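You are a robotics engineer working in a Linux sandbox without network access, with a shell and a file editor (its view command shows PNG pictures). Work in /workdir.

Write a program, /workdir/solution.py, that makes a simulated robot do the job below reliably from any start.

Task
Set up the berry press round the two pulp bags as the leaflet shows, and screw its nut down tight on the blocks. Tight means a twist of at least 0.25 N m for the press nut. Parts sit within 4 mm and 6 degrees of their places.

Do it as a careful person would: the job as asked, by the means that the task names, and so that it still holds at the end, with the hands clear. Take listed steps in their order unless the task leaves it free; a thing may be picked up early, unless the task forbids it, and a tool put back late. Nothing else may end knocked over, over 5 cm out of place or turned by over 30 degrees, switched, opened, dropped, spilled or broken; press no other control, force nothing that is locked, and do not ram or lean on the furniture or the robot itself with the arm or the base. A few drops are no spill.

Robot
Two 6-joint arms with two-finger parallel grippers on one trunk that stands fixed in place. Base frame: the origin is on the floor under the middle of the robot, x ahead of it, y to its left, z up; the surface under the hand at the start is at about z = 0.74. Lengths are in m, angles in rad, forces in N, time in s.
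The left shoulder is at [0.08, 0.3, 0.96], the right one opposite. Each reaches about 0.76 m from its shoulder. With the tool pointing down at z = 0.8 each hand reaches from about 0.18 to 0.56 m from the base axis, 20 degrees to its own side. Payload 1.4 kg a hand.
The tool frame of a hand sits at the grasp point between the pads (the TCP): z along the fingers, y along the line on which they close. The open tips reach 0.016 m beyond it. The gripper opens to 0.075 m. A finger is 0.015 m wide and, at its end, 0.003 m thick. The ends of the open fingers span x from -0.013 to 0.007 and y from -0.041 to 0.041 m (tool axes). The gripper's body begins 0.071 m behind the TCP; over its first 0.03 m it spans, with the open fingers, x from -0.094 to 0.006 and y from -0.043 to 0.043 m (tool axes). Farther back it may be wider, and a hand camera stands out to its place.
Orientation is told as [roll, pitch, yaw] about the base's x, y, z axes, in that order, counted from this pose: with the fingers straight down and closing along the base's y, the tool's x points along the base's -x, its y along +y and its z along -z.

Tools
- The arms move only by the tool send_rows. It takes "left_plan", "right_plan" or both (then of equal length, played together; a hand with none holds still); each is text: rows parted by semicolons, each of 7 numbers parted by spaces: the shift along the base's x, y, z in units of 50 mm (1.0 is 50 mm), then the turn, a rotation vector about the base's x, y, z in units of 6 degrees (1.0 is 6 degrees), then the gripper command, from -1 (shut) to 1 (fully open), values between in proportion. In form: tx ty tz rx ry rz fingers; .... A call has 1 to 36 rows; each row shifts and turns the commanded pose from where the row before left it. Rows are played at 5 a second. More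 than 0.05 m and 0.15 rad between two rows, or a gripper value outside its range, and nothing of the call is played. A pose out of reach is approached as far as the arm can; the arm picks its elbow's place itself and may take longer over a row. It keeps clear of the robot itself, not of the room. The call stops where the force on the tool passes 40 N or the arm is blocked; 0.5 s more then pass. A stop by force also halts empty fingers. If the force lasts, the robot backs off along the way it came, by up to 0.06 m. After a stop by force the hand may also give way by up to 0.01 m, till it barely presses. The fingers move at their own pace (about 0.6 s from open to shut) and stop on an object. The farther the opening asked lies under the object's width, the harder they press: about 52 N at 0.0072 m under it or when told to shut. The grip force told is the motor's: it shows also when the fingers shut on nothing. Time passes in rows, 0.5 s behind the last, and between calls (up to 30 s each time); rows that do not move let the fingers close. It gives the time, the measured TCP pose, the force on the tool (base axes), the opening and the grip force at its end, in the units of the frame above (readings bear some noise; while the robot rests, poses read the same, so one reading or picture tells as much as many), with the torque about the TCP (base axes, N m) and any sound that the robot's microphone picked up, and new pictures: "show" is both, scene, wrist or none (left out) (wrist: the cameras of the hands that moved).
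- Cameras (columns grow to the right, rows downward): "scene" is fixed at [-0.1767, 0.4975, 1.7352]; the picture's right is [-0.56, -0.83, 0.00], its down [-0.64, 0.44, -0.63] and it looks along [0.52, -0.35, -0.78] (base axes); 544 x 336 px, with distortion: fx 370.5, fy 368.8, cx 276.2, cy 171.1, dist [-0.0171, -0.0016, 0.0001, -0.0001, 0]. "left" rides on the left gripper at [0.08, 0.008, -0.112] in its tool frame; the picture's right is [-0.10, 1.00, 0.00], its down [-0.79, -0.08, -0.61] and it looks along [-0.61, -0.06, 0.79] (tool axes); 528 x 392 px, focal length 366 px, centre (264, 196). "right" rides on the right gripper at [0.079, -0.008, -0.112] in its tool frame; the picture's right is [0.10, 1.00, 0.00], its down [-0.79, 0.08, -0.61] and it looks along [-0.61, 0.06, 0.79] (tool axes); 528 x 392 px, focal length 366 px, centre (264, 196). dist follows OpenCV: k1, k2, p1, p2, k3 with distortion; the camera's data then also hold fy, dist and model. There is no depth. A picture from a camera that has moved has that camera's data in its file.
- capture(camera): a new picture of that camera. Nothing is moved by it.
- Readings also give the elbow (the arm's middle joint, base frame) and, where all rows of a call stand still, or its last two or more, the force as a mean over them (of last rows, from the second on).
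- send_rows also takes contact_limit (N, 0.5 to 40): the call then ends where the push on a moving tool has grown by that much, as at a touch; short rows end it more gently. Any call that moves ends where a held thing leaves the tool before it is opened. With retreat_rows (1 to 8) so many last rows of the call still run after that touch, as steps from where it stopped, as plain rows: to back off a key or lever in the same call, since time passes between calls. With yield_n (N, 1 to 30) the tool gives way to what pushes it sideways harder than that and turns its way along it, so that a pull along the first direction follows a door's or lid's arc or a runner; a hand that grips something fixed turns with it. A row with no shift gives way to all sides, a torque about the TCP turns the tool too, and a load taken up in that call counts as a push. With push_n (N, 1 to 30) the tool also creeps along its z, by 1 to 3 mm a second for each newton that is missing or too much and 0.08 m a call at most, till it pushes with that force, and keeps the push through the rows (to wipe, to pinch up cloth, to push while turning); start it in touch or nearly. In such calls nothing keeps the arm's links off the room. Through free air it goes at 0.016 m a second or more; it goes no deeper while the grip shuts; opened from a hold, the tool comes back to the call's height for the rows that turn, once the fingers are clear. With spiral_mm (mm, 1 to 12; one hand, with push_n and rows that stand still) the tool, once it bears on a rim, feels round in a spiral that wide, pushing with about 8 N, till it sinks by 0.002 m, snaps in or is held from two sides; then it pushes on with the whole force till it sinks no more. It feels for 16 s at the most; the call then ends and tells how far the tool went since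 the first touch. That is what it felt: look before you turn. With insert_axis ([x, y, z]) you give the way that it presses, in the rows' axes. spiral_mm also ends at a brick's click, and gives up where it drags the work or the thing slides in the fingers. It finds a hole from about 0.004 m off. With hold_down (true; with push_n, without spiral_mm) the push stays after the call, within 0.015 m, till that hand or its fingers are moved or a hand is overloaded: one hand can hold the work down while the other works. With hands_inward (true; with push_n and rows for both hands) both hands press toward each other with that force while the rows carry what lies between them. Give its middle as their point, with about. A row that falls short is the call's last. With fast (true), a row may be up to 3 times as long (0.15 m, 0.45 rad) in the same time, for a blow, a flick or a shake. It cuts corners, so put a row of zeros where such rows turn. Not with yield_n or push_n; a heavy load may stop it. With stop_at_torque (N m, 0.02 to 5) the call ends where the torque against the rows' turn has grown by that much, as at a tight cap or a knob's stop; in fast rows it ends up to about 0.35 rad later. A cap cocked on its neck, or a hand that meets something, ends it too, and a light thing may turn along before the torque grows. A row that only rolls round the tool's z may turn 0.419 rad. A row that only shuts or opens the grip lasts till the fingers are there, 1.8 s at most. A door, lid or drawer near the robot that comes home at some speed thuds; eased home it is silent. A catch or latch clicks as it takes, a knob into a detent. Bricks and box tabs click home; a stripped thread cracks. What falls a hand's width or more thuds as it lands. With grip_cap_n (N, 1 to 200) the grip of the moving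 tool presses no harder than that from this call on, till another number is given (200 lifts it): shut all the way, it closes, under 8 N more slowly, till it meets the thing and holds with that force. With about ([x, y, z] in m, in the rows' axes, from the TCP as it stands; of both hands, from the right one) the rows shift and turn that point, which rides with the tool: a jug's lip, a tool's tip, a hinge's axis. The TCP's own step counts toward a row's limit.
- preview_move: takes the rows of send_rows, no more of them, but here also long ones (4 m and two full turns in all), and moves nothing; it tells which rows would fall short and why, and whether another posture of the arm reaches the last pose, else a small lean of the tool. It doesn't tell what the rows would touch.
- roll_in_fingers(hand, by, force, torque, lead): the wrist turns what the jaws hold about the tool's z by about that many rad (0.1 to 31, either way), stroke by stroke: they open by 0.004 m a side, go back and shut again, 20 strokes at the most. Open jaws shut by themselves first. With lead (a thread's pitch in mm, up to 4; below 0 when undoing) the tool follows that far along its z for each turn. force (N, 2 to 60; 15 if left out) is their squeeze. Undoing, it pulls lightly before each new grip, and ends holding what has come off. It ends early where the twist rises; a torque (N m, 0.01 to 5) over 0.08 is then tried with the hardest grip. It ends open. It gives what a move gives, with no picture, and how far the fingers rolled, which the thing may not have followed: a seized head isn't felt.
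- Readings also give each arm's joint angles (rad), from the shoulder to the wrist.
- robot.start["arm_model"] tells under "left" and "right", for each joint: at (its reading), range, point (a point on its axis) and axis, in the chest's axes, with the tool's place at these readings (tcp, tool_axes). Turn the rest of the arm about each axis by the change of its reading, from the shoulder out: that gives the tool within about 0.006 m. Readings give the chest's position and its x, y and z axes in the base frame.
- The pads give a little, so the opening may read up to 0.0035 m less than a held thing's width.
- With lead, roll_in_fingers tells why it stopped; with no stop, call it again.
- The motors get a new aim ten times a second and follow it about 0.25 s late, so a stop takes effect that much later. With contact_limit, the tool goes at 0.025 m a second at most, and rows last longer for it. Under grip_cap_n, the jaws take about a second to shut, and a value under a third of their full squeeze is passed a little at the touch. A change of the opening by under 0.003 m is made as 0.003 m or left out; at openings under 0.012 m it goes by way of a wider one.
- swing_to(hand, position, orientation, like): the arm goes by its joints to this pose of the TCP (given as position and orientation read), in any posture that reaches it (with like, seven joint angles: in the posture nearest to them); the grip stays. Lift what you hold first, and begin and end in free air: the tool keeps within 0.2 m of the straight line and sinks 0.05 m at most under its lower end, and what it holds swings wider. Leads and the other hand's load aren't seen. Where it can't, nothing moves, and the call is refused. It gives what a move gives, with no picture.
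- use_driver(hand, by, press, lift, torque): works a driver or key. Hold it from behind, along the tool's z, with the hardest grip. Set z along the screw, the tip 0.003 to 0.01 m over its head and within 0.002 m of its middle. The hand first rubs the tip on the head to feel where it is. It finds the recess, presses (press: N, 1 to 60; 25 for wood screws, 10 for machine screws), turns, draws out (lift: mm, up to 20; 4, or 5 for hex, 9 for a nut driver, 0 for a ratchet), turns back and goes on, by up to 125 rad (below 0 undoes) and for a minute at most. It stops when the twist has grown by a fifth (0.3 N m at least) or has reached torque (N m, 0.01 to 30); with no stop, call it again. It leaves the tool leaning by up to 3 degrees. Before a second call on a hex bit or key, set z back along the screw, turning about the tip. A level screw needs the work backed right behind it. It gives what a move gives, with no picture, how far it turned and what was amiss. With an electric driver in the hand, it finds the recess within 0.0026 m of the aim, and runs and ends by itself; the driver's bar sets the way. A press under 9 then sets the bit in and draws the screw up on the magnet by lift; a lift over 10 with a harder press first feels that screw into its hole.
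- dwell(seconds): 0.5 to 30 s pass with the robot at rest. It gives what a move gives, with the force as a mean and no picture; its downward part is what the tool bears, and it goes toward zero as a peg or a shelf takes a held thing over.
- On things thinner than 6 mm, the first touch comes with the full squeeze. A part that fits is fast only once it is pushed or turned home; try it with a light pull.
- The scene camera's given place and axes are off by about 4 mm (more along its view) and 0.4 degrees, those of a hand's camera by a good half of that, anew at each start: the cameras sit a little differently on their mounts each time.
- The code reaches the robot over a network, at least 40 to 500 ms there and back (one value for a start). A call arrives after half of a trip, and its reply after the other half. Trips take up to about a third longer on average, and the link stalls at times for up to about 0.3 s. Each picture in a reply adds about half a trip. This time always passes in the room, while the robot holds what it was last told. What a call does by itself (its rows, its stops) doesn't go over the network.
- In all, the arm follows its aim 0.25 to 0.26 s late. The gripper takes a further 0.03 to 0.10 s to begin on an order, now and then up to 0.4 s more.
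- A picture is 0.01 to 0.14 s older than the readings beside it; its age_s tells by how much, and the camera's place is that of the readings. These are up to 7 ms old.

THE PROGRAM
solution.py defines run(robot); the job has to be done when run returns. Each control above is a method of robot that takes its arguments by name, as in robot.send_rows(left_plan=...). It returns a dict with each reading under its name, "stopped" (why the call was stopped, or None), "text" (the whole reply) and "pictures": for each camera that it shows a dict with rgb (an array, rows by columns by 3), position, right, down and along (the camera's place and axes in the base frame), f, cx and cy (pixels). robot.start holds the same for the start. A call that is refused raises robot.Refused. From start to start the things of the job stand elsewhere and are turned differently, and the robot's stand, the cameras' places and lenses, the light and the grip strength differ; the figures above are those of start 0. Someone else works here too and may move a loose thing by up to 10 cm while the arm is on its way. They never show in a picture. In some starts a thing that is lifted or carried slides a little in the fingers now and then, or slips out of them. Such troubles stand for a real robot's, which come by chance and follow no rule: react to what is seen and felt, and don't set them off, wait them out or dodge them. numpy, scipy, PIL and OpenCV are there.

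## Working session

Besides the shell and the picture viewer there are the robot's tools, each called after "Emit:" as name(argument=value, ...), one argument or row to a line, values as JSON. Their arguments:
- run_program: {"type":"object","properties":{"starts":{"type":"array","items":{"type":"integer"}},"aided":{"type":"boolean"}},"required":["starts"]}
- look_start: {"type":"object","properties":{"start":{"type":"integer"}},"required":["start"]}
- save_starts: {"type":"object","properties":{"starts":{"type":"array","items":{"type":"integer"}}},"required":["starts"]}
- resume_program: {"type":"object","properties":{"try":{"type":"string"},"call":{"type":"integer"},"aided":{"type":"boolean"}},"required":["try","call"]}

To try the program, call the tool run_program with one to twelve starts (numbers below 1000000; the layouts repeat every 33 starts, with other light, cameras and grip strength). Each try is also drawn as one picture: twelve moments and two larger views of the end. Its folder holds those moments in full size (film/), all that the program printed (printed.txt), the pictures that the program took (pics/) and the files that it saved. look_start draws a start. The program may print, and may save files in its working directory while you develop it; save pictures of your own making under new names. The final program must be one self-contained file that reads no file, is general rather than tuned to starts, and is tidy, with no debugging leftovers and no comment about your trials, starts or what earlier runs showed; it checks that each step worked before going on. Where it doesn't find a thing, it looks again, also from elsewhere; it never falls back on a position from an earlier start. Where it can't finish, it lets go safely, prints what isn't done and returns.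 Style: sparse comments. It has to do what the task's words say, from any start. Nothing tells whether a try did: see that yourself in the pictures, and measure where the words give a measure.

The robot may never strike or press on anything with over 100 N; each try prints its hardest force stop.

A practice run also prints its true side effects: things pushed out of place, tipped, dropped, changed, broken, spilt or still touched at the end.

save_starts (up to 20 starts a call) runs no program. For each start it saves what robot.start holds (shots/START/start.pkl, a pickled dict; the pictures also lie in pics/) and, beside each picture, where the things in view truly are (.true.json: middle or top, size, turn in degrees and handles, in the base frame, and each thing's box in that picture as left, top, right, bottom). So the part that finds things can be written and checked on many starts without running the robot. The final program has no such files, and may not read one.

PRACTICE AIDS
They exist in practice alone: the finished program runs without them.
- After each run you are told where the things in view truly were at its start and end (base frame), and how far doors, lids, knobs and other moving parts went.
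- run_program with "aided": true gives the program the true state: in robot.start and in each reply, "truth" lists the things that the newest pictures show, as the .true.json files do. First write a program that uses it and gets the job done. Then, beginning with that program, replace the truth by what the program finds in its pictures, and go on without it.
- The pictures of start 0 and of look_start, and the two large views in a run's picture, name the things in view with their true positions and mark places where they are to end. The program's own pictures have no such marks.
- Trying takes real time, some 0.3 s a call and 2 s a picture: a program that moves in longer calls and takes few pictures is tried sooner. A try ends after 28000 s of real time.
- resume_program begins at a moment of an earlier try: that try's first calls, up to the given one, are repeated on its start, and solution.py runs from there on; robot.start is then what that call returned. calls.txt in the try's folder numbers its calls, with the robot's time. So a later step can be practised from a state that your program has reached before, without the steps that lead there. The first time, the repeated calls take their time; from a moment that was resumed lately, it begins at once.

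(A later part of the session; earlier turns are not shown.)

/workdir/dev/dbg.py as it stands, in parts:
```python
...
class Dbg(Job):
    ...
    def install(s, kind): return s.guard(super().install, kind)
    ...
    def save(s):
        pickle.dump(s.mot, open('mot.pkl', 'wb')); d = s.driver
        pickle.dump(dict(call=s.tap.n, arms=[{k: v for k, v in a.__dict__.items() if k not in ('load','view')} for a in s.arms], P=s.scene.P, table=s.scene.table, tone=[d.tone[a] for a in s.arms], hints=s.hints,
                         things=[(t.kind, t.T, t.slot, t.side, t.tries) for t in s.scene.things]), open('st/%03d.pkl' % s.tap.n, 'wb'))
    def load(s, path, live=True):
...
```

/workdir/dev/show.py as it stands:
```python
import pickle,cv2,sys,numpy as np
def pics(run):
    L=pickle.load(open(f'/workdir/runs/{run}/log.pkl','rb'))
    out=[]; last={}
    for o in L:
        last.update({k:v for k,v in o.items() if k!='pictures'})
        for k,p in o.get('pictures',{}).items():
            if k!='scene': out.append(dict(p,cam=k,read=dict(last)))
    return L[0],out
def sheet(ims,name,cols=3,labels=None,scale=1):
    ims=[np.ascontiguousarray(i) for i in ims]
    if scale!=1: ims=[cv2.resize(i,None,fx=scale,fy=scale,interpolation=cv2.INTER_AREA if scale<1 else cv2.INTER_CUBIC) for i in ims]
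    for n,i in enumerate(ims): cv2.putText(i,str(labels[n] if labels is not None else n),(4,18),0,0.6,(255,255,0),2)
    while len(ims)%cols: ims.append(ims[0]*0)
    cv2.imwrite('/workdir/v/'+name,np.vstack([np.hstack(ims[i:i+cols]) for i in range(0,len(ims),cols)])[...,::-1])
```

```bash
cd /workdir && cat dev/lg.sh && W=200 dev/lg.sh 037_start151 | tail -40; echo; W=200 dev/lg.sh 037_start167 | tail -90
```

```text
#!/bin/bash
# lg.sh run [from to]  : outline, or all lines between two calls
f=$(ls -d /workdir/runs/$1*)/log.txt
if [ -z "$2" ]; then grep -E 'PICK|RESULT|RECOVER|FORGET|TEXT|SHOVE|Error|STROKE . hard' $f | sed -E 's/ +/ /g; s/ [0-9]+s / /; s/ width.*//; s/\. / /g' | cut -c1-${W:-150}
else awk -v a=$2 -v b=$3 '{c=substr($1,2)+0; if(c>=a&&c<=b)print}' $f | sed -E 's/ +/ /g; s/ [0-9]+s / /; s/\. / /g' | cut -c1-${W:-170}; fi
c25 RESULT bag [0.1 1.0 0.6|0.6 0.3 0.3] misfit 0.22
c25 PICK bag(561,156,771 y45 l0) left grip [35 26 50.] tilt 49
c54 RESULT bag [2.2 0.9 0.3|-0.2 -0.0 0.7] misfit 0.51
c54 PICK half(412,-443,788 y-127 l0) right grip [ 69 -16 98.] tilt 21
c78 RESULT half [0.5 1.3 -0.0|-0.0 0.0 0.0] misfit 0.36
c78 PICK half(574,322,788 y113 l0) left grip [69 16 98.] tilt 28
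c97 RESULT half [-1.2 -0.4 0.3|0.0 -0.1 -0.1] misfit 0.32
c97 PICK staple(327,-152,765 y-71 l0) right grip [ 0 -1 48.] tilt 48
c102 TEXT ['heard: thud', 'stopped in row 11 (right hand): the held thing left the tool; the commanded pose is now the measured one']
c102 RECOVER the right arm was stopped
c103 FORGET staple(331,-148,847 y-70 l0)
c103 RECOVER the right arm was stopped
c114 TEXT TUMBLED staple [0.308 0.562 0.91 ] 2 0.45
c117 TEXT TUMBLED staple [0.3 0.522 0.926] 2 0.45
c120 TEXT TUMBLED staple [0.492 0.538 0.894] 2 0.45
c130 TEXT TUMBLED staple [0.308 0.562 0.91 ] 2 0.45
c133 TEXT TUMBLED staple [0.3 0.522 0.926] 2 0.45
c143 TEXT TUMBLED staple [0.308 0.562 0.91 ] 2 0.45
c146 TEXT TUMBLED staple [0.3 0.522 0.926] 2 0.45
c149 TEXT TUMBLED staple [0.292 0.482 0.942] 2 0.45
c149 RECOVER the right arm was stopped
c159 TEXT TUMBLED staple [0.308 0.562 0.91 ] 2 0.45
c162 TEXT TUMBLED staple [0.3 0.522 0.926] 2 0.45
c165 TEXT TUMBLED staple [0.292 0.482 0.934] 2 0.45
c175 TEXT TUMBLED staple [0.308 0.562 0.902] 2 0.45
c178 TEXT TUMBLED staple [0.42 0.57 0.902] 2 0.45
c181 TEXT TUMBLED staple [0.3 0.522 0.918] 2 0.45
c191 TEXT TUMBLED staple [0.372 0.562 0.926] 2 0.45
c194 TEXT TUMBLED staple [0.364 0.522 0.942] 2 0.45
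c197 TEXT TUMBLED staple [0.308 0.554 0.91 ] 2 0.45
c197 RECOVER the right arm was stopped
c207 TEXT TUMBLED staple [0.308 0.562 0.91 ] 2 0.45
c210 TEXT TUMBLED staple [0.3 0.522 0.926] 2 0.45
c213 TEXT TUMBLED staple [0.492 0.554 0.886] 2 0.45
c223 TEXT TUMBLED staple [0.308 0.562 0.91 ] 2 0.45
c226 TEXT TUMBLED staple [0.356 0.546 0.934] 2 0.45
c229 TEXT TUMBLED staple [0.3 0.522 0.926] 2 0.45
c239 TEXT TUMBLED staple [0.444 0.554 0.902] 2 0.45
c242 TEXT TUMBLED staple [0.452 0.57 0.862] 2 0.45
c245 TEXT TUMBLED staple [0.436 0.514 0.918] 2 0.45

c0 RECOVER 
c6 PICK bag(629,169,771 y69 l0) left grip [34 34 42.] tilt 49
c28 RESULT bag [1.9 -1.6 0.2|-0.1 -0.3 -0.0] misfit 0.59
c28 PICK bag(535,-212,771 y114 l0) right grip [36 6 43.] tilt 7
c47 RESULT bag [-0.6 1.6 0.5|-0.5 -1.6 -0.2] stop
c47 PICK bag(507,-175,771 y-153 l1) right grip [ 35 -26 50.] tilt 49
c66 RESULT bag [-0.6 0.6 0.1|-0.1 -0.2 0.3] misfit 0.23
c66 PICK half(597,336,788 y29 l0) left grip [69 16 97.] tilt 42
c88 RESULT half [1.3 -0.3 0.5|-0.2 -0.0 0.0] misfit 0.32
c88 PICK half(729,-115,787 y87 l0) right grip [58 41 96.] tilt 56
c102 RESULT half [0.9 -0.4 0.3|0.0 0.1 -0.0] stop
c102 PICK half(466,-167,788 y19 l0) right grip [ 69 -16 98.] tilt 35
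c118 RESULT half [-0.1 0.1 0.0|-0.0 -0.0 -0.0] misfit 0.03
c118 PICK staple(392,-203,766 y-82 l0) right grip [ 0 -4 47.] tilt 56
c128 RECOVER the staple can't be put down with this grip
c140 RESULT staple [-1.0 0.5 0.1|-0.5 -0.4 0.3] stop
c149 PICK staple(391,-203,766 y-82 l0) right grip [ 0 -4 47.] tilt 56
c158 RECOVER the staple can't be put down with this grip
c172 RESULT staple [-0.5 -0.9 0.4|-0.1 -0.2 0.5] stop
c181 PICK staple(390,-205,766 y-81 l0) right grip [ 0 -4 47.] tilt 56
c189 RECOVER the staple can't be put down with this grip
c202 RESULT staple [-1.7 -0.2 -0.3|-0.3 -0.5 0.8] stop
c211 PICK half(599,-66,827 y-90 l0) right grip [ 69 -16 98.] tilt 35
c231 RESULT half [-1.1 1.2 0.1|-0.0 -0.0 -0.0] misfit 0.41
c231 PICK staple(386,-204,766 y-79 l0) right grip [ 0 -4 47.] tilt 56
c242 RECOVER the staple can't be put down with this grip
c256 RESULT staple [-1.3 -2.3 -0.0|-0.5 -0.3 -0.7] stop
c265 PICK staple(385,-207,766 y-80 l0) right grip [ 0 -4 47.] tilt 56
c275 RECOVER the staple can't be put down with this grip
c288 RESULT staple [-0.7 0.5 -0.2|-0.6 0.2 -1.6] stop
c297 FORGET half(596,-61,827 y-90 l0)
c301 TEXT TUMBLED half [0.396 0.57 0.83 ] 2 0.45
c301 PICK half(579,-59,832 y-83 l3) right grip [ 69 -16 98.] tilt 35
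c325 RESULT half [-0.5 -0.5 0.2|0.0 0.0 0.2] misfit 0.17
c325 PICK staple(385,-205,766 y-80 l0) right grip [ 0 -4 47.] tilt 56
c335 RECOVER the staple can't be put down with this grip
c348 RESULT staple [0.6 -1.5 0.1|-0.3 -0.1 -0.3] stop
c357 FORGET half(595,-61,827 y-89 l0)
c361 TEXT TUMBLED half [0.396 0.562 0.83 ] 2 0.45
c364 TEXT TUMBLED half [0.548 0.57 0.814] 2 0.45
c370 TEXT TUMBLED half [ 0.604 -0.086 0.822] 4 0.58
c370 SHOVE-UPRIGHT bag(591,-52,816 y-94 l0)
c370 SHOVED False bag(591,-52,816 y-94 l0)
c370 SHOVE-UPRIGHT bag(591,-52,816 y-94 l0)
c370 SHOVED False bag(591,-52,816 y-94 l0)
c370 RECOVER no way to move a bag was found
c376 SHOVE-UPRIGHT bag(591,-52,816 y-95 l0)
c376 SHOVED False bag(591,-52,816 y-95 l0)
c376 SHOVE-UPRIGHT bag(591,-52,816 y-95 l0)
c376 SHOVED False bag(591,-52,816 y-95 l0)
c376 RECOVER no way to move a bag was found
c384 SHOVE-UPRIGHT bag(591,-52,816 y-95 l0)
c384 SHOVED False bag(591,-52,816 y-95 l0)
c384 SHOVE-UPRIGHT bag(591,-52,816 y-95 l0)
c384 SHOVED False bag(591,-52,816 y-95 l0)
```

```bash
cd /workdir && W=220 dev/lg.sh 037_start151 97 104; echo; W=220 dev/lg.sh 037_start167 118 141; W=220 dev/lg.sh 037_start167 149 160; cat dev/off.py; cat dev/ov.py
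```

```text
c97 see lr half n696 e0.64 c0.81 [-0.8 0.2 0.3|0.0 -0.1 0.0] 
c97 RESULT half [-1.2 -0.4 0.3|0.0 -0.1 -0.1] misfit 0.32
c97 PICK staple(327,-152,765 y-71 l0) right grip [ 0 -1 48.] tilt 48 width 33.6
c98 move l 1 [-1.2 -0.3 -1.5|0.2 0.0 0.0] F [4 0 2.] op 17.7
c99 move r 1 [0.4 0.9 0.4|-0.3 -0.3 0.1] F [ 2 -0 -3.] op 53.6
c99 see r staple n71 e0.82 c0.93 [0.2 0.1 0.0|-0.0 0.0 0.4] 
c100 move r 4 [0.8 -0.3 -1.0|0.0 0.1 -0.4] F [-1 1 4.] op 53.6
c100 see r staple n72 e0.82 c0.94 [0.2 -0.1 -0.1|0.0 0.0 -0.3] 
c102 TEXT ['heard: thud', 'stopped in row 11 (right hand): the held thing left the tool; the commanded pose is now the measured one']
c102 RECOVER the right arm was stopped
c103 FORGET staple(331,-148,847 y-70 l0)
c103 RECOVER the right arm was stopped
c103 SURVEY
c104 move r 1 [-0.2 0.6 0.7|0.1 0.4 -0.2] F [-4 2 -3.] op 0.0

c118 see rl half n742 e0.68 c0.88 [0.2 -0.5 0.0|-0.0 -0.0 -0.2] 
c118 RESULT half [-0.1 0.1 0.0|-0.0 -0.0 -0.0] misfit 0.03
c118 PICK staple(392,-203,766 y-82 l0) right grip [ 0 -4 47.] tilt 56 width 33.6
c119 move l 1 [2.6 0.6 1.5|0.0 -0.4 0.2] F [ 4 -0 2.] op 0.0
c120 move r 2 [0.4 1.3 2.1|0.0 -0.1 -0.4] F [ 3 2 -3.] op 53.7
c120 see r staple n71 e0.76 c0.87 [0.7 -0.0 -0.0|0.0 0.1 0.2] 
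c121 move r 4 [-0.1 -1.0 -0.1|0.1 -0.0 -0.3] F [1 1 2.] op 53.7
c122 move r 4 [-0.5 0.0 -0.9|0.1 0.2 -0.1] F [-1 -1 4.] op 53.7
c122 see r staple n77 e0.73 c0.91 [0.0 -0.0 0.0|-0.0 0.0 -0.3] 
c124 move r 4 [0.0 0.0 -1.4|-0.1 -0.0 -0.0] F [ 0 0 -6.] op 33.4
c124 see r staple n141 e0.69 c0.91 [-0.1 0.3 0.5|0.2 -0.6 0.6] 
c124 see r staple n138 e0.75 c0.91 [-1.5 0.4 2.5|0.1 -5.0 0.7] 
c124 PUT staple 1 [ 0.682 -0.02 0.851] cost 3.0
c125 move r 8 [-2.5 -5.0 -5.7|-0.1 0.4 0.1] F [12 6 -1.] op 33.4
c125 see r staple n118 e0.75 c0.88 [-0.7 0.0 0.8|-0.4 -1.6 -0.2] 
c126 move r 8 [-10.6 -8.4 -14.9|-1.3 3.1 0.1] F [-10 -3 -1.] op 33.4
c126 see r staple n121 e0.71 c0.88 [-0.1 0.0 0.1|-0.4 -0.4 -0.3] 
c126 see r staple n122 e0.71 c0.89 [-0.5 0.0 0.5|-0.3 -1.4 -0.2] 
c127 move r 4 [-0.7 0.3 -12.3|-0.9 1.3 0.3] F [ 8 4 -2.] op 33.4
c128 move r 8 [-11.9 -3.8 -15.6|-1.4 2.8 0.2] F [-7 -4 -1.] op 33.4
c128 see r staple n133 e0.73 c0.89 [0.1 -0.0 -0.1|-0.1 0.0 -0.1] 
c128 RECOVER the staple can't be put down with this grip
c129 move r 4 [-0.8 0.8 -3.0|-0.1 0.5 0.3] F [ 6 4 -1.] op 33.4
c129 PUT staple None [ 0.392 -0.204 0.749] cost 0.0
c130 move r 8 [-2.4 0.1 -1.2|0.2 0.3 0.0] F [ 4 0 -2.] op 33.4
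c130 see r staple n132 e0.76 c0.88 [-0.1 -0.0 -0.0|0.2 -0.0 0.1] 
c131 move l 1 [0.6 -0.9 1.0|0.0 -0.0 0.1] F [-5 3 -0.] op 0.0
c132 see rl staple n179 e0.69 c0.74 [0.2 0.0 -0.2|0.2 0.3 0.2] 
c132 see rl staple n179 e0.69 c0.74 [0.3 0.0 -0.4|0.2 0.7 0.2] 
c133 move r 4 [0.1 0.0 -0.7|-0.5 0.5 -0.1] F [-2 -1 2.] op 33.4
c134 see rl staple n177 e0.67 c0.73 [0.0 0.0 -0.1|0.1 0.0 0.1] 
c134 see rl staple n177 e0.67 c0.72 [0.5 0.0 -0.8|0.0 1.0 0.1] 
c135 move r 4 [-0.5 -0.1 1.0|-0.2 0.2 -0.2] F [-0 1 2.] op 33.4
c136 see rl staple n109 e0.73 c0.78 [-0.3 0.0 0.4|-0.0 -0.5 -0.0] 
c136 let go [0.0 -0.0 6.2|-0.1 -0.2 -0.0]
c137 move r 1 [-0.0 0.2 0.3|-0.1 -0.0 0.0] F [ 1 0 -4.] op 33.4
c139 move r 4 [-0.1 1.5 -0.1|0.1 -0.3 0.3] F [ 1 -1 -3.] op 42.4
c140 see rl staple n81 e0.83 c0.87 [-1.2 -0.1 0.1|-0.5 -0.3 0.4] 
c140 RESULT staple [-1.0 0.5 0.1|-0.5 -0.4 0.3] stop
c141 move r 4 [0.9 0.2 0.2|0.1 -0.3 0.1] F [ 1 -0 -4.] op 42.4
c141 SURVEY
c149 FOUND [ 0.33 -0.62 1.01 0.595] press(594,-21,836 y0 l0) leaflet(876,310,873 y-80 l0) bag(601,14,816 y90 l0) bag(598,-55,816 y-89 l0) holder(395,-237,754 y-81 l0) board(435,126,758 y83 l0) board(437,331,758 y-47 l0) 
c149 PICK staple(391,-203,766 y-82 l0) right grip [ 0 -4 47.] tilt 56 width 33.6
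c150 move l 1 [0.6 -0.3 -0.7|-0.1 0.0 0.1] F [-3 -2 -3.] op 0.0
c151 move r 1 [-1.3 -0.3 -0.2|-0.2 0.3 -0.1] F [0 1 3.] op 53.7
c151 see r staple n71 e0.79 c0.87 [-0.4 0.1 -0.2|0.0 0.6 0.5] 
c152 move r 4 [-0.5 -0.8 -0.4|0.1 -0.0 -0.5] F [-3 1 2.] op 53.7
c152 see r staple n78 e0.75 c0.91 [-0.2 -0.0 0.1|-0.1 0.4 -0.2] 
c154 move r 4 [0.2 0.8 0.4|-0.0 0.1 0.2] F [ 0 -0 -4.] op 33.3
c154 see r staple n143 e0.68 c0.92 [0.1 0.3 0.4|0.0 -0.6 0.4] 
c154 see r staple n137 e0.75 c0.89 [-1.0 0.4 2.0|-0.3 -4.3 0.4] 
c154 PUT staple 1 [ 0.683 -0.021 0.851] cost 3.0
c155 move r 8 [-1.8 -0.3 -0.7|0.2 -0.1 0.5] F [-10 -4 -2.] op 33.3
c155 see r staple n134 e0.71 c0.88 [-0.5 0.0 0.6|-0.3 -1.4 -0.1] 
c155 see r staple n134 e0.72 c0.88 [-1.2 0.0 1.6|-0.3 -3.1 -0.1] 
c156 move r 8 [-11.2 -5.5 -15.6|-1.5 3.2 0.0] F [ 0 -0 2.] op 33.3
c156 see r staple n136 e0.73 c0.88 [-0.2 0.0 0.3|-0.2 -0.5 -0.0] BAD:half
c157 move r 4 [-3.9 -2.4 -16.1|-1.1 2.5 -0.2] F [ 4 2 -4.] op 33.3
c158 move r 8 [-12.2 -4.6 -15.3|-1.2 3.2 0.3] F [-4 -2 2.] op 33.3
c158 see r staple n134 e0.74 c0.88 [-0.0 -0.0 -0.0|-0.1 -0.1 -0.2] 
c158 RECOVER the staple can't be put down with this grip
c159 move r 4 [-0.3 2.1 -1.8|-0.1 0.5 0.2] F [-0 -1 -3.] op 33.3
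c159 PUT staple None [ 0.39 -0.204 0.749] cost 0.0
c160 move r 8 [-0.6 1.6 0.1|-0.2 0.5 -0.1] F [ 3 0 -1.] op 33.3
c160 see r staple n136 e0.75 c0.88 [-0.0 -0.0 -0.1|0.2 0.0 0.1] 
exec(open('/workdir/dev/dbg.py').read())
def offline(run, call):
    run=glob.glob('/workdir/runs/'+run+'*')[0]
    class R: pass
    r=R(); r.start=pickle.load(open(run+'/start.pkl','rb')); r.Refused=Exception
    os.makedirs('/tmp/off',exist_ok=True); os.chdir('/tmp/off')
    j=Dbg(r); j.load(run+'/st/%03d.pkl'%call,False); j.run=run; j.mot=pickle.load(open(run+'/mot.pkl','rb')); os.chdir('/workdir')
    for a in j.arms: j.driver.shot(a,r.start['pictures'][a.side])
    return j
def lows(j,arm,q,op):
    for (sh,T),n in zip(arm.bodies(q,op),'fa fb palm cam wrist fore upper'.split()):
        P=apply(T,sh.probes); near=min((sh2.distance(apply(inv(S),P),0.05).min(),k) for k,(sh2,S) in enumerate(j.planner.obstacles()))
        print(n,'low %.1f'%((P[:,2].min()-TABLE)*1e3),'near %.1f'%(near[0]*1e3),(j.scene.things+[None])[near[1]] and j.scene.things[near[1]].kind,end=' | ')
    print()
def stance(j,n):
    for m in j.mot:
        if m['n']<=n: j.arms[m['side']=='right'].q=m['q']
def shot_at(j,n,side,op=None):
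    stance(j,n); arm=j.arms[side=='right']
    if op is not None: arm.opening=op
    pic=dict(pickle.load(open(j.run+'/start.pkl','rb'))['pictures'][side]); pic['rgb']=cv2.imread(j.run+'/ov/%03d_%s_raw.jpg'%(n,side))[...,::-1].copy()
    j.driver.shot(arm,pic); j.driver.shot(arm,pic)
    return j.driver.shot(arm,pic)
def zoom(j,sh,t,z,size=440):
    u,v=sh.view.project(apply(inv(sh.arm.eye(sh.stance[sh.arm][0])),t.middle()))
    return cv2.getRectSubPix(picture(j.scene,sh,z),(size,size),(u*z,v*z))
import sys,cv2,glob
sys.path.insert(0,'/workdir/dev')
from show import sheet
# ov.py run cols scale crop(x0,y0,x1,y1|all) names...
run=glob.glob('/workdir/runs/'+sys.argv[1]+'*')[0]; cols=int(sys.argv[2]); sc=float(sys.argv[3]); crop=None if sys.argv[4]=='all' else list(map(int,sys.argv[4].split(',')))
ims=[];lab=[]
for n in sys.argv[5:]:
    raw=n.endswith('!'); n=n.rstrip('!'); k=int(n[:-1]); side='left' if n[-1]=='l' else 'right'
    f=f'{run}/ov/{k:03d}_{side}_raw.jpg' if raw else f'{run}/ov/{k:03d}_{side}.jpg'
    im=cv2.imread(f)
    if im is None: print('no',f); continue
    im=im[...,::-1]
    if raw: im=(255*(im/255.)**0.75).astype('uint8')
    if crop: im=im[crop[1]:crop[3],crop[0]:crop[2]]
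    ims.append(im); lab.append(n)
sheet(ims,'a.png',cols,lab,sc)
```

```bash
cd /workdir && cat > dev/piv.py <<'E'
import re,sys,glob
kind=sys.argv[1]
for run in sys.argv[2:]:
  for f in sorted(glob.glob('/workdir/runs/'+run+'*/log.txt')):
    L=open(f).read().split('\n')
    for i,l in enumerate(L):
        if ' PICK '+kind in l:
            out=[];held=False;last=None
            for m in L[i+1:]:
                if 'let go' in m or 'RECOVER' in m or 'PICK' in m: break
                if ' move ' in m and float(m.split('op')[-1])<35 and not held and m.split()[3]==('r' if 'right' in l else 'l'): held=True
                if held and ' see ' in m:
                    v=[float(x) for x in re.findall(r'-?\d+\.\d',m.split('[')[1].split(']')[0])]; c=m.split()[0]+m.split()[3]
                    if c==last: out[-1]=v[4]
                    else: out.append(v[4])
                    last=c
                if 'PUT' in m: put=m.split('PUT')[1]
            print(f.split('/')[-2][4:],re.sub(r' +',' ',l.split('PICK')[1].split('width')[0]),out,'sum %.1f'%sum(out),re.sub(r' +',' ',put)[7:])
E
python3 dev/piv.py staple 037 036 | cut -c1-190; grep -h "slipped" runs/0[2-3]*/printed.txt | sed -E 's/ from.*//' | sort | uniq -c
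```

```text
start145  staple(328,-101,766 y74 l0) left grip [ 0. 1. 49.] tilt 36  [0.3, 2.2, 2.2, 0.9, 0.6] sum 6.2  1 [0.564 0.03 0.841] cost 0.0
start145  staple(311,-164,766 y74 l0) right grip [ 0. 6. 49.] tilt 12  [-0.3, 0.3, 0.2, 0.3, 0.3] sum 0.8  -1 [0.398 0.03 0.842] cost 0.0
start146  staple(337,-120,766 y-84 l0) left grip [ 0. -1. 49.] tilt 40  [2.6, 1.3, 3.2, 2.6, 0.3] sum 10.0  1 [0.571 0.031 0.841] cost 0.0
start146  staple(345,-186,766 y-82 l0) right grip [ 0. -6. 49.] tilt 16  [-0.2, 0.2, 0.4, 0.2, 0.3] sum 0.9  -1 [0.405 0.03 0.842] cost 0.0
start147  staple(265,-186,765 y-89 l0) right grip [ 0. -6. 48.] tilt 0  [0.2, 0.3, -0.1, -0.0, -0.1] sum 0.3  None [ 0.406 -0.076 0.841] cost 0.0
start147  staple(406,-77,857 y-91 l0) right grip [ 0. -4. 50.] tilt 32  [-0.4, -0.0, -0.2, 1.2, 0.0] sum 0.6  1 [ 0.572 -0.08 0.841] cost 0.0
start147  staple(265,-120,765 y-90 l1) right grip [ 0. -3. 48.] tilt 0  [0.5, 0.5, 0.5, 0.3, 0.2] sum 2.0  -1 [ 0.406 -0.076 0.841] cost 0.0
start148  staple(403,-123,766 y81 l0) left grip [ 0. 1. 49.] tilt 40  [0.4, 3.6, 2.4, 1.0, 0.1] sum 7.5  1 [0.569 0.026 0.841] cost 0.0
start148  staple(394,-189,766 y82 l0) right grip [ 0. 6. 49.] tilt 16  [0.3, 0.5, 0.6, 1.5, 0.6] sum 3.5  -1 [0.402 0.028 0.841] cost 0.0
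start149  staple(320,-180,765 y89 l0) right grip [ 0. 0. 50.] tilt 28  [0.3, 0.0, 0.0, -0.1, 0.0] sum 0.2  1 [ 0.567 -0.024 0.841] cost 1.4
start149  staple(320,-246,765 y90 l0) right grip [ 0. 6. 49.] tilt 8  [0.0, 0.2, 0.2, 0.2, 0.2] sum 0.8  -1 [ 0.401 -0.024 0.841] cost 0.0
start150  staple(306,-196,766 y88 l0) right grip [ 0. 6. 49.] tilt 12  [0.2, 0.3, 0.8, 1.0, 0.3] sum 2.6  None [ 0.412 -0.023 0.841] cost 0.0
start150  staple(411,-25,856 y85 l1) right grip [ 0. 7. 49.] tilt 40  [0.9, -0.9, 0.3, 2.4, 0.4] sum 3.1  1 [ 0.578 -0.024 0.841] cost 0.0
start150  staple(305,-262,766 y89 l0) right grip [ 0. 6. 49.] tilt 12  [-0.0, 0.3, 0.4, 0.1, 0.3] sum 1.1  -1 [ 0.412 -0.023 0.841] cost 0.0
start151  staple(327,-152,765 y-71 l0) right grip [ 0. -1. 48.] tilt 48  [] sum 0.0  -1 [ 0.412 -0.023 0.841] cost 0.0
start155  staple(349,-140,766 y78 l0) left grip [ 0. 1. 48.] tilt 48  [0.0, -0.0, 0.2, -0.2, 0.1] sum 0.1  1 [0.624 0.041 0.841] cost 0.0
start155  staple(334,-205,766 y77 l0) right grip [ 0. 6. 50.] tilt 28  [0.3, 0.3, 0.2, -0.0, 2.2] sum 3.0  -1 [0.458 0.037 0.841] cost 0.0
start156  staple(294,-121,766 y-98 l0) left grip [ 0. -6. 49.] tilt 8  [-0.2, -0.0, 0.2, 0.4, 0.3] sum 0.7  None [0.413 0.03 0.841] cost 0.0
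start156  staple(413,29,857 y-90 l0) left grip [ 0. -7. 49.] tilt 40  [1.7, 4.4, 2.9, 1.0, 0.6] sum 10.6  1 [0.579 0.029 0.841] cost 0.0
start156  staple(285,-187,766 y-97 l0) right grip [ 0. -5. 48.] tilt 4  [0.6, 0.1, 0.3, 0.4, 0.2] sum 1.6  -1 [0.413 0.033 0.842] cost 1.4
start157  staple(305,-181,766 y86 l0) right grip [ 0. 6. 49.] tilt 12  [0.2, 0.2, 0.0, 0.2, 0.2] sum 0.8  None [ 0.415 -0.02 0.841] cost 0.0
start157  staple(415,-21,857 y89 l0) right grip [ 0. 7. 49.] tilt 40  [1.7, 0.4, 0.9, 1.5, 0.2] sum 4.7  1 [ 0.581 -0.023 0.841] cost 0.0
start157  staple(301,-246,766 y87 l0) right grip [ 0. 6. 49.] tilt 8  [0.2, 0.2, 0.2, 0.1, 0.3] sum 1.0  -1 [ 0.415 -0.02 0.841] cost 0.0
start160  staple(281,-215,766 y-88 l0) right grip [ 0. -5. 48.] tilt 4  [-0.1, 0.5, 1.1, 0.8, 0.3] sum 2.6  None [ 0.406 -0.071 0.841] cost 0.0
start160  staple(406,-72,857 y-88 l0) right grip [ 0. -4. 50.] tilt 32  [-0.5, -0.2, -0.0, 1.2, -0.1] sum 0.4  1 [ 0.572 -0.073 0.841] cost 0.0
start160  staple(283,-281,766 y-88 l0) right grip [ 0. -5. 48.] tilt 4  [-0.1, 0.0, 0.2, 0.2, 0.3] sum 0.6  -1 [ 0.406 -0.071 0.841] cost 0.0
start167  staple(392,-203,766 y-82 l0) right grip [ 0. -4. 47.] tilt 56  [-5.0, -1.6, -1.4, 0.0] sum -8.0  1 [ 0.682 -0.02 0.851] cost 3.0
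start167  staple(391,-203,766 y-82 l0) right grip [ 0. -4. 47.] tilt 56  [-4.3, -3.1, -0.5, -0.1] sum -8.0  1 [ 0.683 -0.021 0.851] cost 3.0
start167  staple(390,-205,766 y-81 l0) right grip [ 0. -4. 47.] tilt 56  [-4.9, -2.9, -0.9, -3.2] sum -11.9  1 [ 0.684 -0.025 0.851] cost 3.0
start167  staple(386,-204,766 y-79 l0) right grip [ 0. -4. 47.] tilt 56  [-3.7, -3.4, -0.7, -1.0] sum -8.8  1 [ 0.682 -0.019 0.851] cost 3.0
start167  staple(385,-207,766 y-80 l0) right grip [ 0. -4. 47.] tilt 56  [-4.6, -4.2, -1.2, 6.1] sum -3.9  1 [ 0.682 -0.019 0.851] cost 3.0
start167  staple(385,-205,766 y-80 l0) right grip [ 0. -4. 47.] tilt 56  [-4.3, -1.9, -1.0, -0.4] sum -7.6  1 [ 0.683 -0.02 0.851] cost 3.0
start132  staple(383,-148,766 y93 l0) left grip [ 0. 1. 49.] tilt 40  [0.8, 0.6, 4.2, 1.0, 0.2] sum 6.8  1 [0.58 0.035 0.841] cost 0.0
start132  staple(388,-214,766 y94 l1) right grip [ 0. 6. 50.] tilt 20  [0.4, 1.6, 1.3, 0.8, 0.3] sum 4.4  -1 [0.413 0.034 0.841] cost 0.0
start134  staple(393,-205,766 y96 l0) right grip [ 0. 4. 47.] tilt 56  [-2.1, -1.2, -1.9, -0.7, -0.7] sum -6.6  1 [ 0.683 -0.022 0.851] cost 3.0
start134  staple(392,-206,766 y98 l0) right grip [ 0. 4. 47.] tilt 56  [-3.8] sum -3.8  1 [ 0.682 -0.021 0.851] cost 3.0
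start136  staple(388,-256,766 y-73 l0) right grip [ 0. -1. 49.] tilt 36  [0.6, 1.3, 0.6, 1.1, 0.2] sum 3.8  1 [ 0.571 -0.071 0.841] cost 0.0
start136  staple(369,-192,766 y-75 l0) right grip [ 0. -6. 49.] tilt 16  [-0.0, 0.0, 0.2, 0.6, 0.4] sum 1.2  -1 [ 0.404 -0.071 0.841] cost 0.0
start139  staple(253,-223,766 y-101 l0) right grip [ 0. -6. 48.] tilt 0  [-0.2, 0.2, 0.3, 0.3, 0.2] sum 0.8  None [ 0.366 -0.069 0.841] cost 0.0
start139  staple(366,-69,857 y-91 l0) right grip [ 0. -7. 50.] tilt 32  [-0.0, -0.4, -0.2, 0.2, -0.6] sum -1.0  1 [ 0.532 -0.066 0.846] cost 0.8
start139  staple(239,-288,766 y-101 l1) right grip [ 0. -6. 48.] tilt 0  [-0.1, 0.2, 0.2, 0.1, 1.1] sum 1.5  -1 [ 0.366 -0.069 0.841] cost 0.0
start142  staple(330,-111,766 y-108 l0) right grip [ 0. -1. 49.] tilt 40  [4.5, 0.0, -0.1, 0.3, 2.4] sum 7.1  1 [ 0.57 -0.029 0.841] cost 0.0
start142  staple(309,-174,766 y-108 l0) right grip [ 0. -6. 49.] tilt 8  [0.7, 0.4, 0.9, 0.5, 3.0] sum 5.5  -1 [ 0.404 -0.027 0.841] cost 0.0
start144  staple(285,-184,766 y-95 l0) right grip [ 0. -5. 48.] tilt 4  [-0.1, -0.1, 0.8, 0.3, 0.4] sum 1.3  None [ 0.408 -0.118 0.841] cost 0.0
start144  staple(408,-118,857 y-88 l0) right grip [ 0. -3. 50.] tilt 28  [-0.1, -0.1, -0.0, 0.2, 0.1] sum 0.1  1 [ 0.574 -0.119 0.841] cost 0.0
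start144  staple(279,-250,766 y-94 l0) right grip [ 0. -5. 48.] tilt 4  [0.3, 0.1, 0.9, 0.3, 0.4] sum 2.0  -1 [ 0.408 -0.118 0.841] cost 0.0
start153  staple(313,-138,765 y-88 l0) right grip [ 0. -6. 49.] tilt 16  [0.1, 0.2, 0.4, 0.3, 0.3] sum 1.3  None [ 0.452 -0.022 0.841] cost 0.0
start153  staple(451,-22,857 y-89 l0) right grip [ 0. -7. 48.] tilt 48  [-0.5, -1.7, -0.8, -0.6, 0.2] sum -3.4  1 [ 0.617 -0.023 0.841] cost 0.0
start153  staple(317,-205,766 y-86 l0) right grip [ 0. -6. 49.] tilt 16  [0.1, 0.1, 0.3, 0.2, 0.4] sum 1.1  -1 [ 0.451 -0.022 0.841] cost 0.0
start154  staple(281,-190,766 y86 l1) right grip [ 0. 5. 48.] tilt 4  [0.3, 0.2, 0.5, 0.4, 0.4] sum 1.8  None [ 0.404 -0.014 0.841] cost 0.0
start154  staple(404,-14,857 y91 l0) right grip [ 0. 7. 49.] tilt 44  [0.2, -0.8, -0.6, 0.2, 0.5, -0.3, 0.7] sum -0.1  1 [ 0.57 -0.012 0.84 ] cost 0.0
start154  staple(277,-256,766 y87 l0) right grip [ 0. 5. 48.] tilt 4  [-0.3, 0.4, 1.4, 0.7, 2.3] sum 4.5  -1 [ 0.404 -0.014 0.841] cost 0.0
start158  staple(388,-346,766 y98 l0) right grip [ 0. 1. 49.] tilt 44  [0.3, 1.1, 1.5, 0.1, 0.1] sum 3.1  1 [ 0.625 -0.07 0.841] cost 0.0
start158  staple(379,-281,766 y97 l0) right grip [ 0. 6. 49.] tilt 12  [0.5, 0.2, 0.4, 0.2, 0.3] sum 1.6  -1 [ 0.459 -0.069 0.841] cost 0.0
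start159  staple(399,-107,766 y106 l1) left grip [ 0. 1. 48.] tilt 48  [-0.7, -0.1, -0.5, 0.2, 0.0] sum -1.1  1 [0.625 0.038 0.841] cost 0.0
start159  staple(381,-43,766 y105 l0) left grip [ 0. 6. 49.] tilt 12  [0.0, -0.1, 0.0, 0.1, 0.1] sum 0.1  -1 [0.458 0.036 0.841] cost 0.0
start164  staple(486,-41,765 y76 l0) left grip [ 0. 1. 49.] tilt 44  [0.5, -0.2, 0.4, 1.0, 0.8] sum 2.5  1 [0.637 0.124 0.841] cost 0.0
start164  staple(471,-105,765 y77 l0) left grip [ 0. 7. 50.] tilt 32  [-0.1, -0.0, 0.1, -0.1, 0.0] sum -0.1  -1 [0.471 0.127 0.842] cost 0.0
start176  staple(338,-68,766 y-80 l0) left grip [ 0. -4. 48.] tilt 48  [-0.9, 0.1, 0.1, 0.1, 0.0] sum -0.6  1 [0.631 0.035 0.841] cost 0.0
start176  staple(350,-133,766 y-79 l0) left grip [ 0. -6. 50.] tilt 24  [-0.0, -0.2, -0.0, 0.0, 0.3] sum 0.1  -1 [0.465 0.033 0.841] cost 0.0
      7 Setback: the bag slipped
      7 Setback: the bag slipped.
      3 Setback: the block slipped
      7 Setback: the board slipped
      3 Setback: the board slipped.
      9 Setback: the half slipped
      5 Setback: the half slipped.
      2 Setback: the nut slipped
      5 Setback: the nut slipped.
      4 Setback: the staple slipped
      8 Setback: the staple slipped.
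```

```bash
cd /workdir && cat > dev/slips.py <<'E'
import re,sys,glob
for f in sorted(glob.glob('/workdir/runs/0[2-9]*/log.txt')):
    L=open(f).read().split('\n')
    for i,l in enumerate(L):
        if 'left the tool' in l and not any('DROP' in m for m in L[max(i-3,0):i+3]):
            pk=[m for m in L[:i] if ' PICK ' in m]
            if not pk: continue
            pk=pk[-1]; kind=pk.split('PICK ')[1].split('(')[0]
            fg=next((m for m in L[i:i+8] if 'FORGET' in m),'')
            nx=next((m for m in L[i:] if 'FOUND' in m),'')
            row=re.search(r'row (\d+)',l)
            print(f.split('/')[-2],l.split()[0],'+%d'%(int(l.split()[0][1:])-int(pk.split()[0][1:])),'row',row and row[1],'thud' in l,re.sub(r' +',' ',pk.split('PICK ')[1].split('width')[0]),'|',fg.split('FORGET')[-1],'->',re.findall(kind+r'\([^)]*\)',nx)[-1:], nx.split(']')[0].split('[')[-1].split()[:1])
E
python3 dev/slips.py | cut -c1-220
```

```text
023_start33 c190 +5 row 7 False board(294,174,759 y151 l0) right grip [34. 13. 33.] tilt 56  |  board(298,176,800 y150 l0) -> ['board(296,173,758 y153 l0)'] ['0.23']
023_start64 c71 +6 row 8 False half(508,-347,787 y-173 l0) right grip [ 69. -16. 98.] tilt 21  |  half(534,-250,886 y-135 l3) -> ['half(548,-239,788 y-107 l2)'] ['0.275']
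023_start64 c271 +6 row 9 True nut(370,-20,758 y156 l0) right grip [ 2. 0. 27.] tilt 35  |  nut(383,-20,994 y158 l0) -> ['nut(397,-8,758 y44 l0)'] ['0.275']
024_start21 c178 +37 row 9 False half(523,-81,827 y-97 l0) right grip [ 69. -16. 98.] tilt 21  |  half(540,-89,827 y-90 l0) -> ['half(549,19,831 y89 l3)'] ['0.275']
024_start66 c207 +8 row 6 False board(309,183,758 y-174 l0) right grip [34. 23. 40.] tilt 42  |  board(392,217,924 y157 l7) -> ['board(495,-1,865 y-89 l0)'] ['0.23']
025_start66 c75 +7 row 4 False bag(492,189,771 y77 l0) left grip [34. 34. 60.] tilt 42  |  bag(503,163,863 y79 l1) -> ['bag(466,178,771 y79 l0)'] ['0.235']
026_start100 c77 +11 row 6 False half(592,-334,788 y0 l0) right grip [ 61. -35. 96.] tilt 21  |  half(548,-322,948 y7 l3) -> ['half(736,-384,775 y157 l90)'] ['0.225']
026_start105 c140 +9 row 7 False staple(336,18,766 y-63 l0) left grip [ 0. 6. 49.] tilt 8  |  staple(346,30,863 y-42 l2) -> ['staple(573,26,857 y-85 l0)'] ['0.225']
026_start112 c195 +6 row 7 True board(340,215,758 y61 l0) left grip [34. 33. 41.] tilt 28  |  board(373,195,899 y66 l1) -> ['board(352,213,758 y58 l0)'] ['0.225']
033_start200 c71 +5 row 9 False bag(594,-57,816 y-86 l0) right grip [ 34. -34. 59.] tilt 49  |  bag(607,-51,917 y-87 l3) -> ['bag(579,-58,817 y-96 l1)'] ['0.33']
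033_start200 c381 +5 row 6 False staple(518,-23,857 y93 l0) right grip [ 0. 13. 48.] tilt 52  |  staple(520,-21,936 y93 l0) -> ['staple(518,-24,857 y-87 l1)'] ['0.33']
033_start217 c71 +12 row 10 False bag(545,-341,765 y-126 l91) right grip [21. -8. 31.] tilt 90  |  -> ['bag(540,-345,778 y-41 l31)'] ['0.27']
034_start218 c172 +5 row 9 False half(714,-256,787 y96 l0) right grip [69. 16. 97.] tilt 49  |  half(718,-255,831 y96 l0) -> ['half(704,-227,787 y101 l0)'] ['0.23']
034_start218 c320 +7 row 20 False board(341,433,758 y150 l0) left grip [34. 5. 34.] tilt 14  |  board(368,437,801 y-129 l0) -> ['board(375,424,758 y-148 l0)'] ['0.23']
034_start226 c230 +5 row 10 False board(315,154,758 y84 l0) left grip [34. 5. 34.] tilt 0  |  board(314,155,801 y84 l0) -> ['board(310,156,758 y79 l0)'] ['0.23']
035_start102 c31 +6 row 10 False bag(555,187,771 y179 l0) left grip [ 34. -34. 60.] tilt 42  |  bag(550,185,856 y179 l1) -> ['bag(572,206,771 y-176 l0)'] ['0.23']
035_start131 c111 +5 row 9 False half(498,385,788 y105 l0) left grip [69. 16. 98.] tilt 21  |  half(498,386,830 y105 l0) -> ['half(499,407,788 y99 l0)'] ['0.285']
035_start131 c227 +6 row 8 False block(435,-231,753 y-71 l0) left grip [-29. 0. 28.] tilt 42  |  block(437,-233,795 y-71 l0) -> ['block(436,-230,753 y108 l0)'] ['0.285']
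035_start137 c50 +8 row 4 False bag(483,-106,816 y-89 l0) left grip [ 34. -34. 50.] tilt 49  |  bag(491,-127,912 y-89 l2) -> ['bag(465,-152,815 y-85 l59)'] ['0.225']
035_start138 c48 +6 row 6 False bag(519,195,771 y-138 l1) left grip [ 35. -26. 50.] tilt 49  |  bag(525,193,811 y-138 l1) -> ['bag(520,198,771 y-136 l0)'] ['0.225']
036_start134 c95 +6 row 11 False half(599,334,788 y29 l0) left grip [69. 16. 97.] tilt 42  |  half(590,206,863 y53 l13) -> ['half(659,310,775 y-70 l90)'] ['0.33']
036_start134 c112 +10 row 7 True half(730,-117,787 y87 l0) right grip [58. 41. 96.] tilt 56  |  half(705,-124,948 y87 l1) -> ['half(687,-361,776 y1 l89)'] ['0.33']
036_start134 c278 +8 row 6 True staple(392,-206,766 y98 l0) right grip [ 0. 4. 47.] tilt 56  |  staple(427,-187,893 y97 l4) -> ['staple(401,-270,766 y97 l1)'] ['0.33']
036_start136 c187 +6 row 9 False board(422,131,758 y-164 l0) left grip [34. -5. 34.] tilt 0  |  board(419,131,799 y-164 l0) -> ['board(425,133,758 y-161 l0)'] ['0.225']
036_start139 c237 +6 row 5 False block(249,-401,753 y-89 l0) right grip [32. 0. 27.] tilt 14  |  block(313,-404,864 y-89 l4) -> ['block(268,-410,753 y97 l0)'] ['0.18']
036_start153 c272 +7 row 8 False nut(381,36,758 y51 l0) right grip [-2. 0. 27.] tilt 35  |  nut(382,40,802 y51 l0) -> ['nut(380,26,758 y44 l0)'] ['0.275']
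036_start154 c284 +5 row 7 False board(308,133,758 y144 l0) right grip [34. 13. 33.] tilt 56  |  board(311,135,798 y143 l0) -> ['board(310,132,758 y143 l0)'] ['0.22']
036_start176 c40 +6 row 9 False bag(613,-178,771 y60 l0) right grip [36. 3. 44.] tilt 28  |  bag(545,-138,865 y40 l4) -> ['bag(559,-156,771 y52 l0)'] ['0.285']
036_start176 c92 +7 row 16 False half(580,-376,788 y-53 l0) right grip [ 69. -16. 98.] tilt 28  |  half(568,-82,865 y-82 l3) -> ['half(553,-130,787 y-96 l0)'] ['0.285']
037_start150 c68 +8 row 9 False half(484,-406,788 y16 l0) right grip [ 58. -41. 98.] tilt 14  |  half(483,-406,830 y16 l0) -> ['half(469,-434,788 y-18 l0)'] ['0.235']
037_start150 c81 +6 row 13 False half(469,-434,788 y-18 l0) right grip [ 69. -16. 98.] tilt 14  |  half(489,-291,847 y-51 l6) -> ['half(540,-396,775 y173 l90)'] ['0.235']
037_start151 c102 +5 row 11 True staple(327,-152,765 y-71 l0) right grip [ 0. -1. 48.] tilt 48  |  staple(331,-148,847 y-70 l0) -> ['staple(350,-214,765 y-70 l0)'] ['0.27']
037_start157 c229 +6 row 9 False block(290,-378,753 y102 l0) right grip [-32. 0. 27.] tilt 21  |  block(288,-377,835 y103 l0) -> ['block(291,-380,753 y-76 l0)'] ['0.235']
```

```bash
cd /workdir && ls runs/037_start151 runs/037_start151/film; sed -n 98,106p runs/037_start151/calls.txt | cut -c1-200; python3 dev/ov.py 037_start151 3 0.8 all 99r! 100r! 105r! 
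```

```text
runs/037_start151:
calls.txt
film
film.png
log.txt
mot.pkl
ov
pics
printed.txt
solution.py
st
start.pkl

runs/037_start151/film:
00_0s.png
01_47s.png
02_98s.png
03_131s.png
04_189s.png
05_242s.png
06_359s.png
07_453s.png
08_636s.png
09_791s.png
10_1044s.png
11_1119s.png
98 282.2 s send_rows
99 285.3 s send_rows
100 289.6 s send_rows
101 292.6 s send_rows
102 295.8 s send_rows
103 301.1 s send_rows
104 305.9 s send_rows
105 307.3 s send_rows
106 311.5 s send_rows
no /workdir/runs/037_start151/ov/105_right_raw.jpg[ WARN:0@0.023] global loadsave.cpp:275 findDecoder imread_('/workdir/runs/037_start151/ov/105_right_raw.jpg'): can't open/read file: check file path/integrity
```

View /workdir/v/a.png

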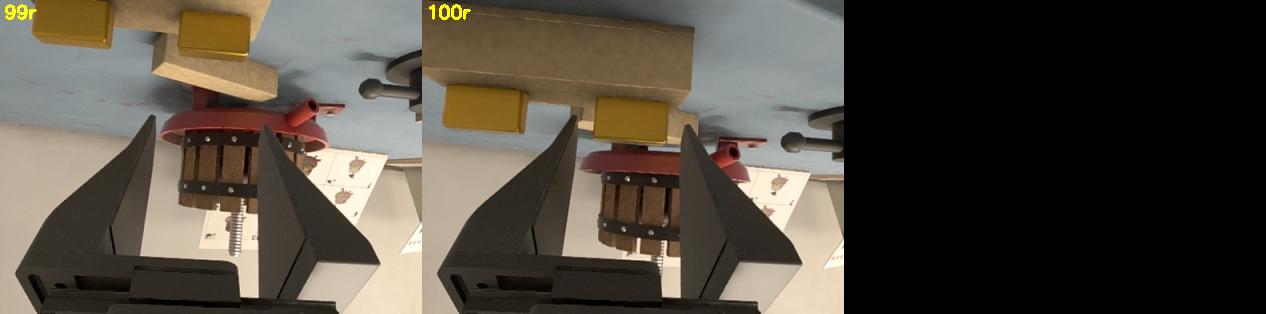

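```bash
cd /workdir && ls runs/037_start151/st | head -12; cat > dev/exp.py <<'E'
exec(open('/workdir/dev/dbg.py').read())
def once(robot, run, call, kind, n=1):
    run='/workdir/runs/'+run; robot.start=pickle.load(open(run+'/start.pkl','rb')); pickle.dump(dict(robot.start),open('start.pkl','wb'))
    j=Dbg(robot); j.load(run+'/st/%03d.pkl'%call)
    try:
        for _ in range(n): j.install(kind)
    except Setback as e: print('Setback',e)
    j.save(); j.logf.close()
    print(''.join(re.sub(r' +',' ',l)[:150] for l in open('log.txt') if re.search('TEXT|PICK|RESULT|PUT',l)))
    return j
import re
E
cat > solution.py <<'E'
exec(open('/workdir/dev/exp.py').read())
def run(robot):
    GRIP_FORCE['staple']=10
    once(robot,'037_start151',97,'staple'); robot.dwell(seconds=2)
E
```

```text
006.pkl
025.pkl
054.pkl
078.pkl
097.pkl
110.pkl
114.pkl
117.pkl
120.pkl
126.pkl
130.pkl
133.pkl
```

Emit:
resume_program(
  try="037_start151",
  call=97,
)

```text
start 151: the program ran to its end; ended at 301 s after 8 calls; force stops 0; side effects: press staple1 on the floor; picture: runs/038_start151/film.png
truly, at the start (base frame, m): pulp bag middle [0.543, -0.233, 0.771], turned -17.0 degrees; basket half middle [0.422, -0.439, 0.787], turned -127.0 degrees; brass staple middle [0.359, -0.21, 0.766], turned -70.0 degrees; half-round board middle [0.374, 0.178, 0.758], turned 103.0 degrees; press block middle [0.371, -0.305, 0.753], turned -179.0 degrees; pulp bag middle [0.569, 0.16, 0.771], turned 46.0 degrees; basket half middle [0.582, 0.324, 0.787], turned 113.0 degrees; brass staple middle [0.337, -0.148, 0.766], turned -70.0 degrees; half-round board middle [0.39, 0.353, 0.758], turned -6.0 degrees; press block middle [0.43, -0.104, 0.753], turned 81.0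 degrees; press nut middle [0.351, 0.048, 0.758], turned -72.0 degrees; staple holder middle [0.348, -0.179, 0.754], turned -70.0 degrees; leaflet middle [0.821, 0.275, 0.873], turned -82.0 degrees
truly, at the end (base frame, m): pulp bag middle [0.54, -0.056, 0.816], turned -90.0 degrees; basket half middle [0.541, -0.058, 0.827], turned -90.0 degrees; brass staple middle [0.359, -0.21, 0.766], turned -71.0 degrees; half-round board middle [0.374, 0.178, 0.758], turned 103.0 degrees; press block middle [0.371, -0.305, 0.753], turned -179.0 degrees; pulp bag middle [0.542, 0.017, 0.816], turned 91.0 degrees; basket half middle [0.539, 0.019, 0.827], turned 90.0 degrees; half-round board middle [0.39, 0.353, 0.758], turned -6.0 degrees; press block middle [0.43, -0.104, 0.753], turned 81.0 degrees; press nut middle [0.351, 0.048, 0.758], turned -72.0 degrees; staple holder middle [0.348, -0.179, 0.754], turned -71.0 degrees
Setback the right arm was stopped
c99 14s PICK staple(327,-152,765 y-71 l0) right grip [ 0. -1. 48.] tilt 48 width 33.6
c104 56s TEXT ['heard: thud, thud, thud, thud', 'stopped in row 13 (right hand): the held thing left the tool; the commanded pose is now the measured
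```

```bash
cd /workdir && ls runs/038_start151/film; tail -9 runs/038_start151/calls.txt; cat runs/038_start151/log.txt | cut -c1-200
```

```text
00_0s.png
01_22s.png
02_54s.png
03_85s.png
04_98s.png
05_123s.png
06_138s.png
07_165s.png
08_189s.png
09_227s.png
10_254s.png
11_301s.png
97 265.8 s capture
98 266.0 s capture
99 266.2 s capture
100 283.8 s send_rows
101 286.9 s send_rows
102 291.2 s send_rows
103 294.8 s send_rows
104 298.3 s send_rows
105 301.0 s dwell
c99 14s PICK staple(327,-152,765 y-71 l0) right grip [ 0. -1. 48.] tilt 48 width 33.6
c100 32s   move l 1 [-0.9 -0.5 -0.9|0.2 0.0 -0.1] F [ 4. -0.  2.] op 17.7
c101 38s   move r 1 [0.3 0.9 -0.3|-0.1 -0.1 -0.0] F [ 3.  2. -2.] op 53.6
c101 38s   see r staple n71 e0.80 c0.92 [0.6 0.3 0.0|-0.0 -0.0 1.3] 
c102 42s   move r 4 [0.6 -0.3 -0.4|-0.2 0.3 -0.2] F [-1.  1.  4.] op 53.6
c102 43s   see r staple n72 e0.86 c0.94 [0.1 -0.2 -0.1|-0.0 -0.0 -0.2] 
c104 56s   TEXT ['heard: thud, thud, thud, thud', 'stopped in row 13 (right hand): the held thing left the tool; the commanded pose is now the measured one']
```

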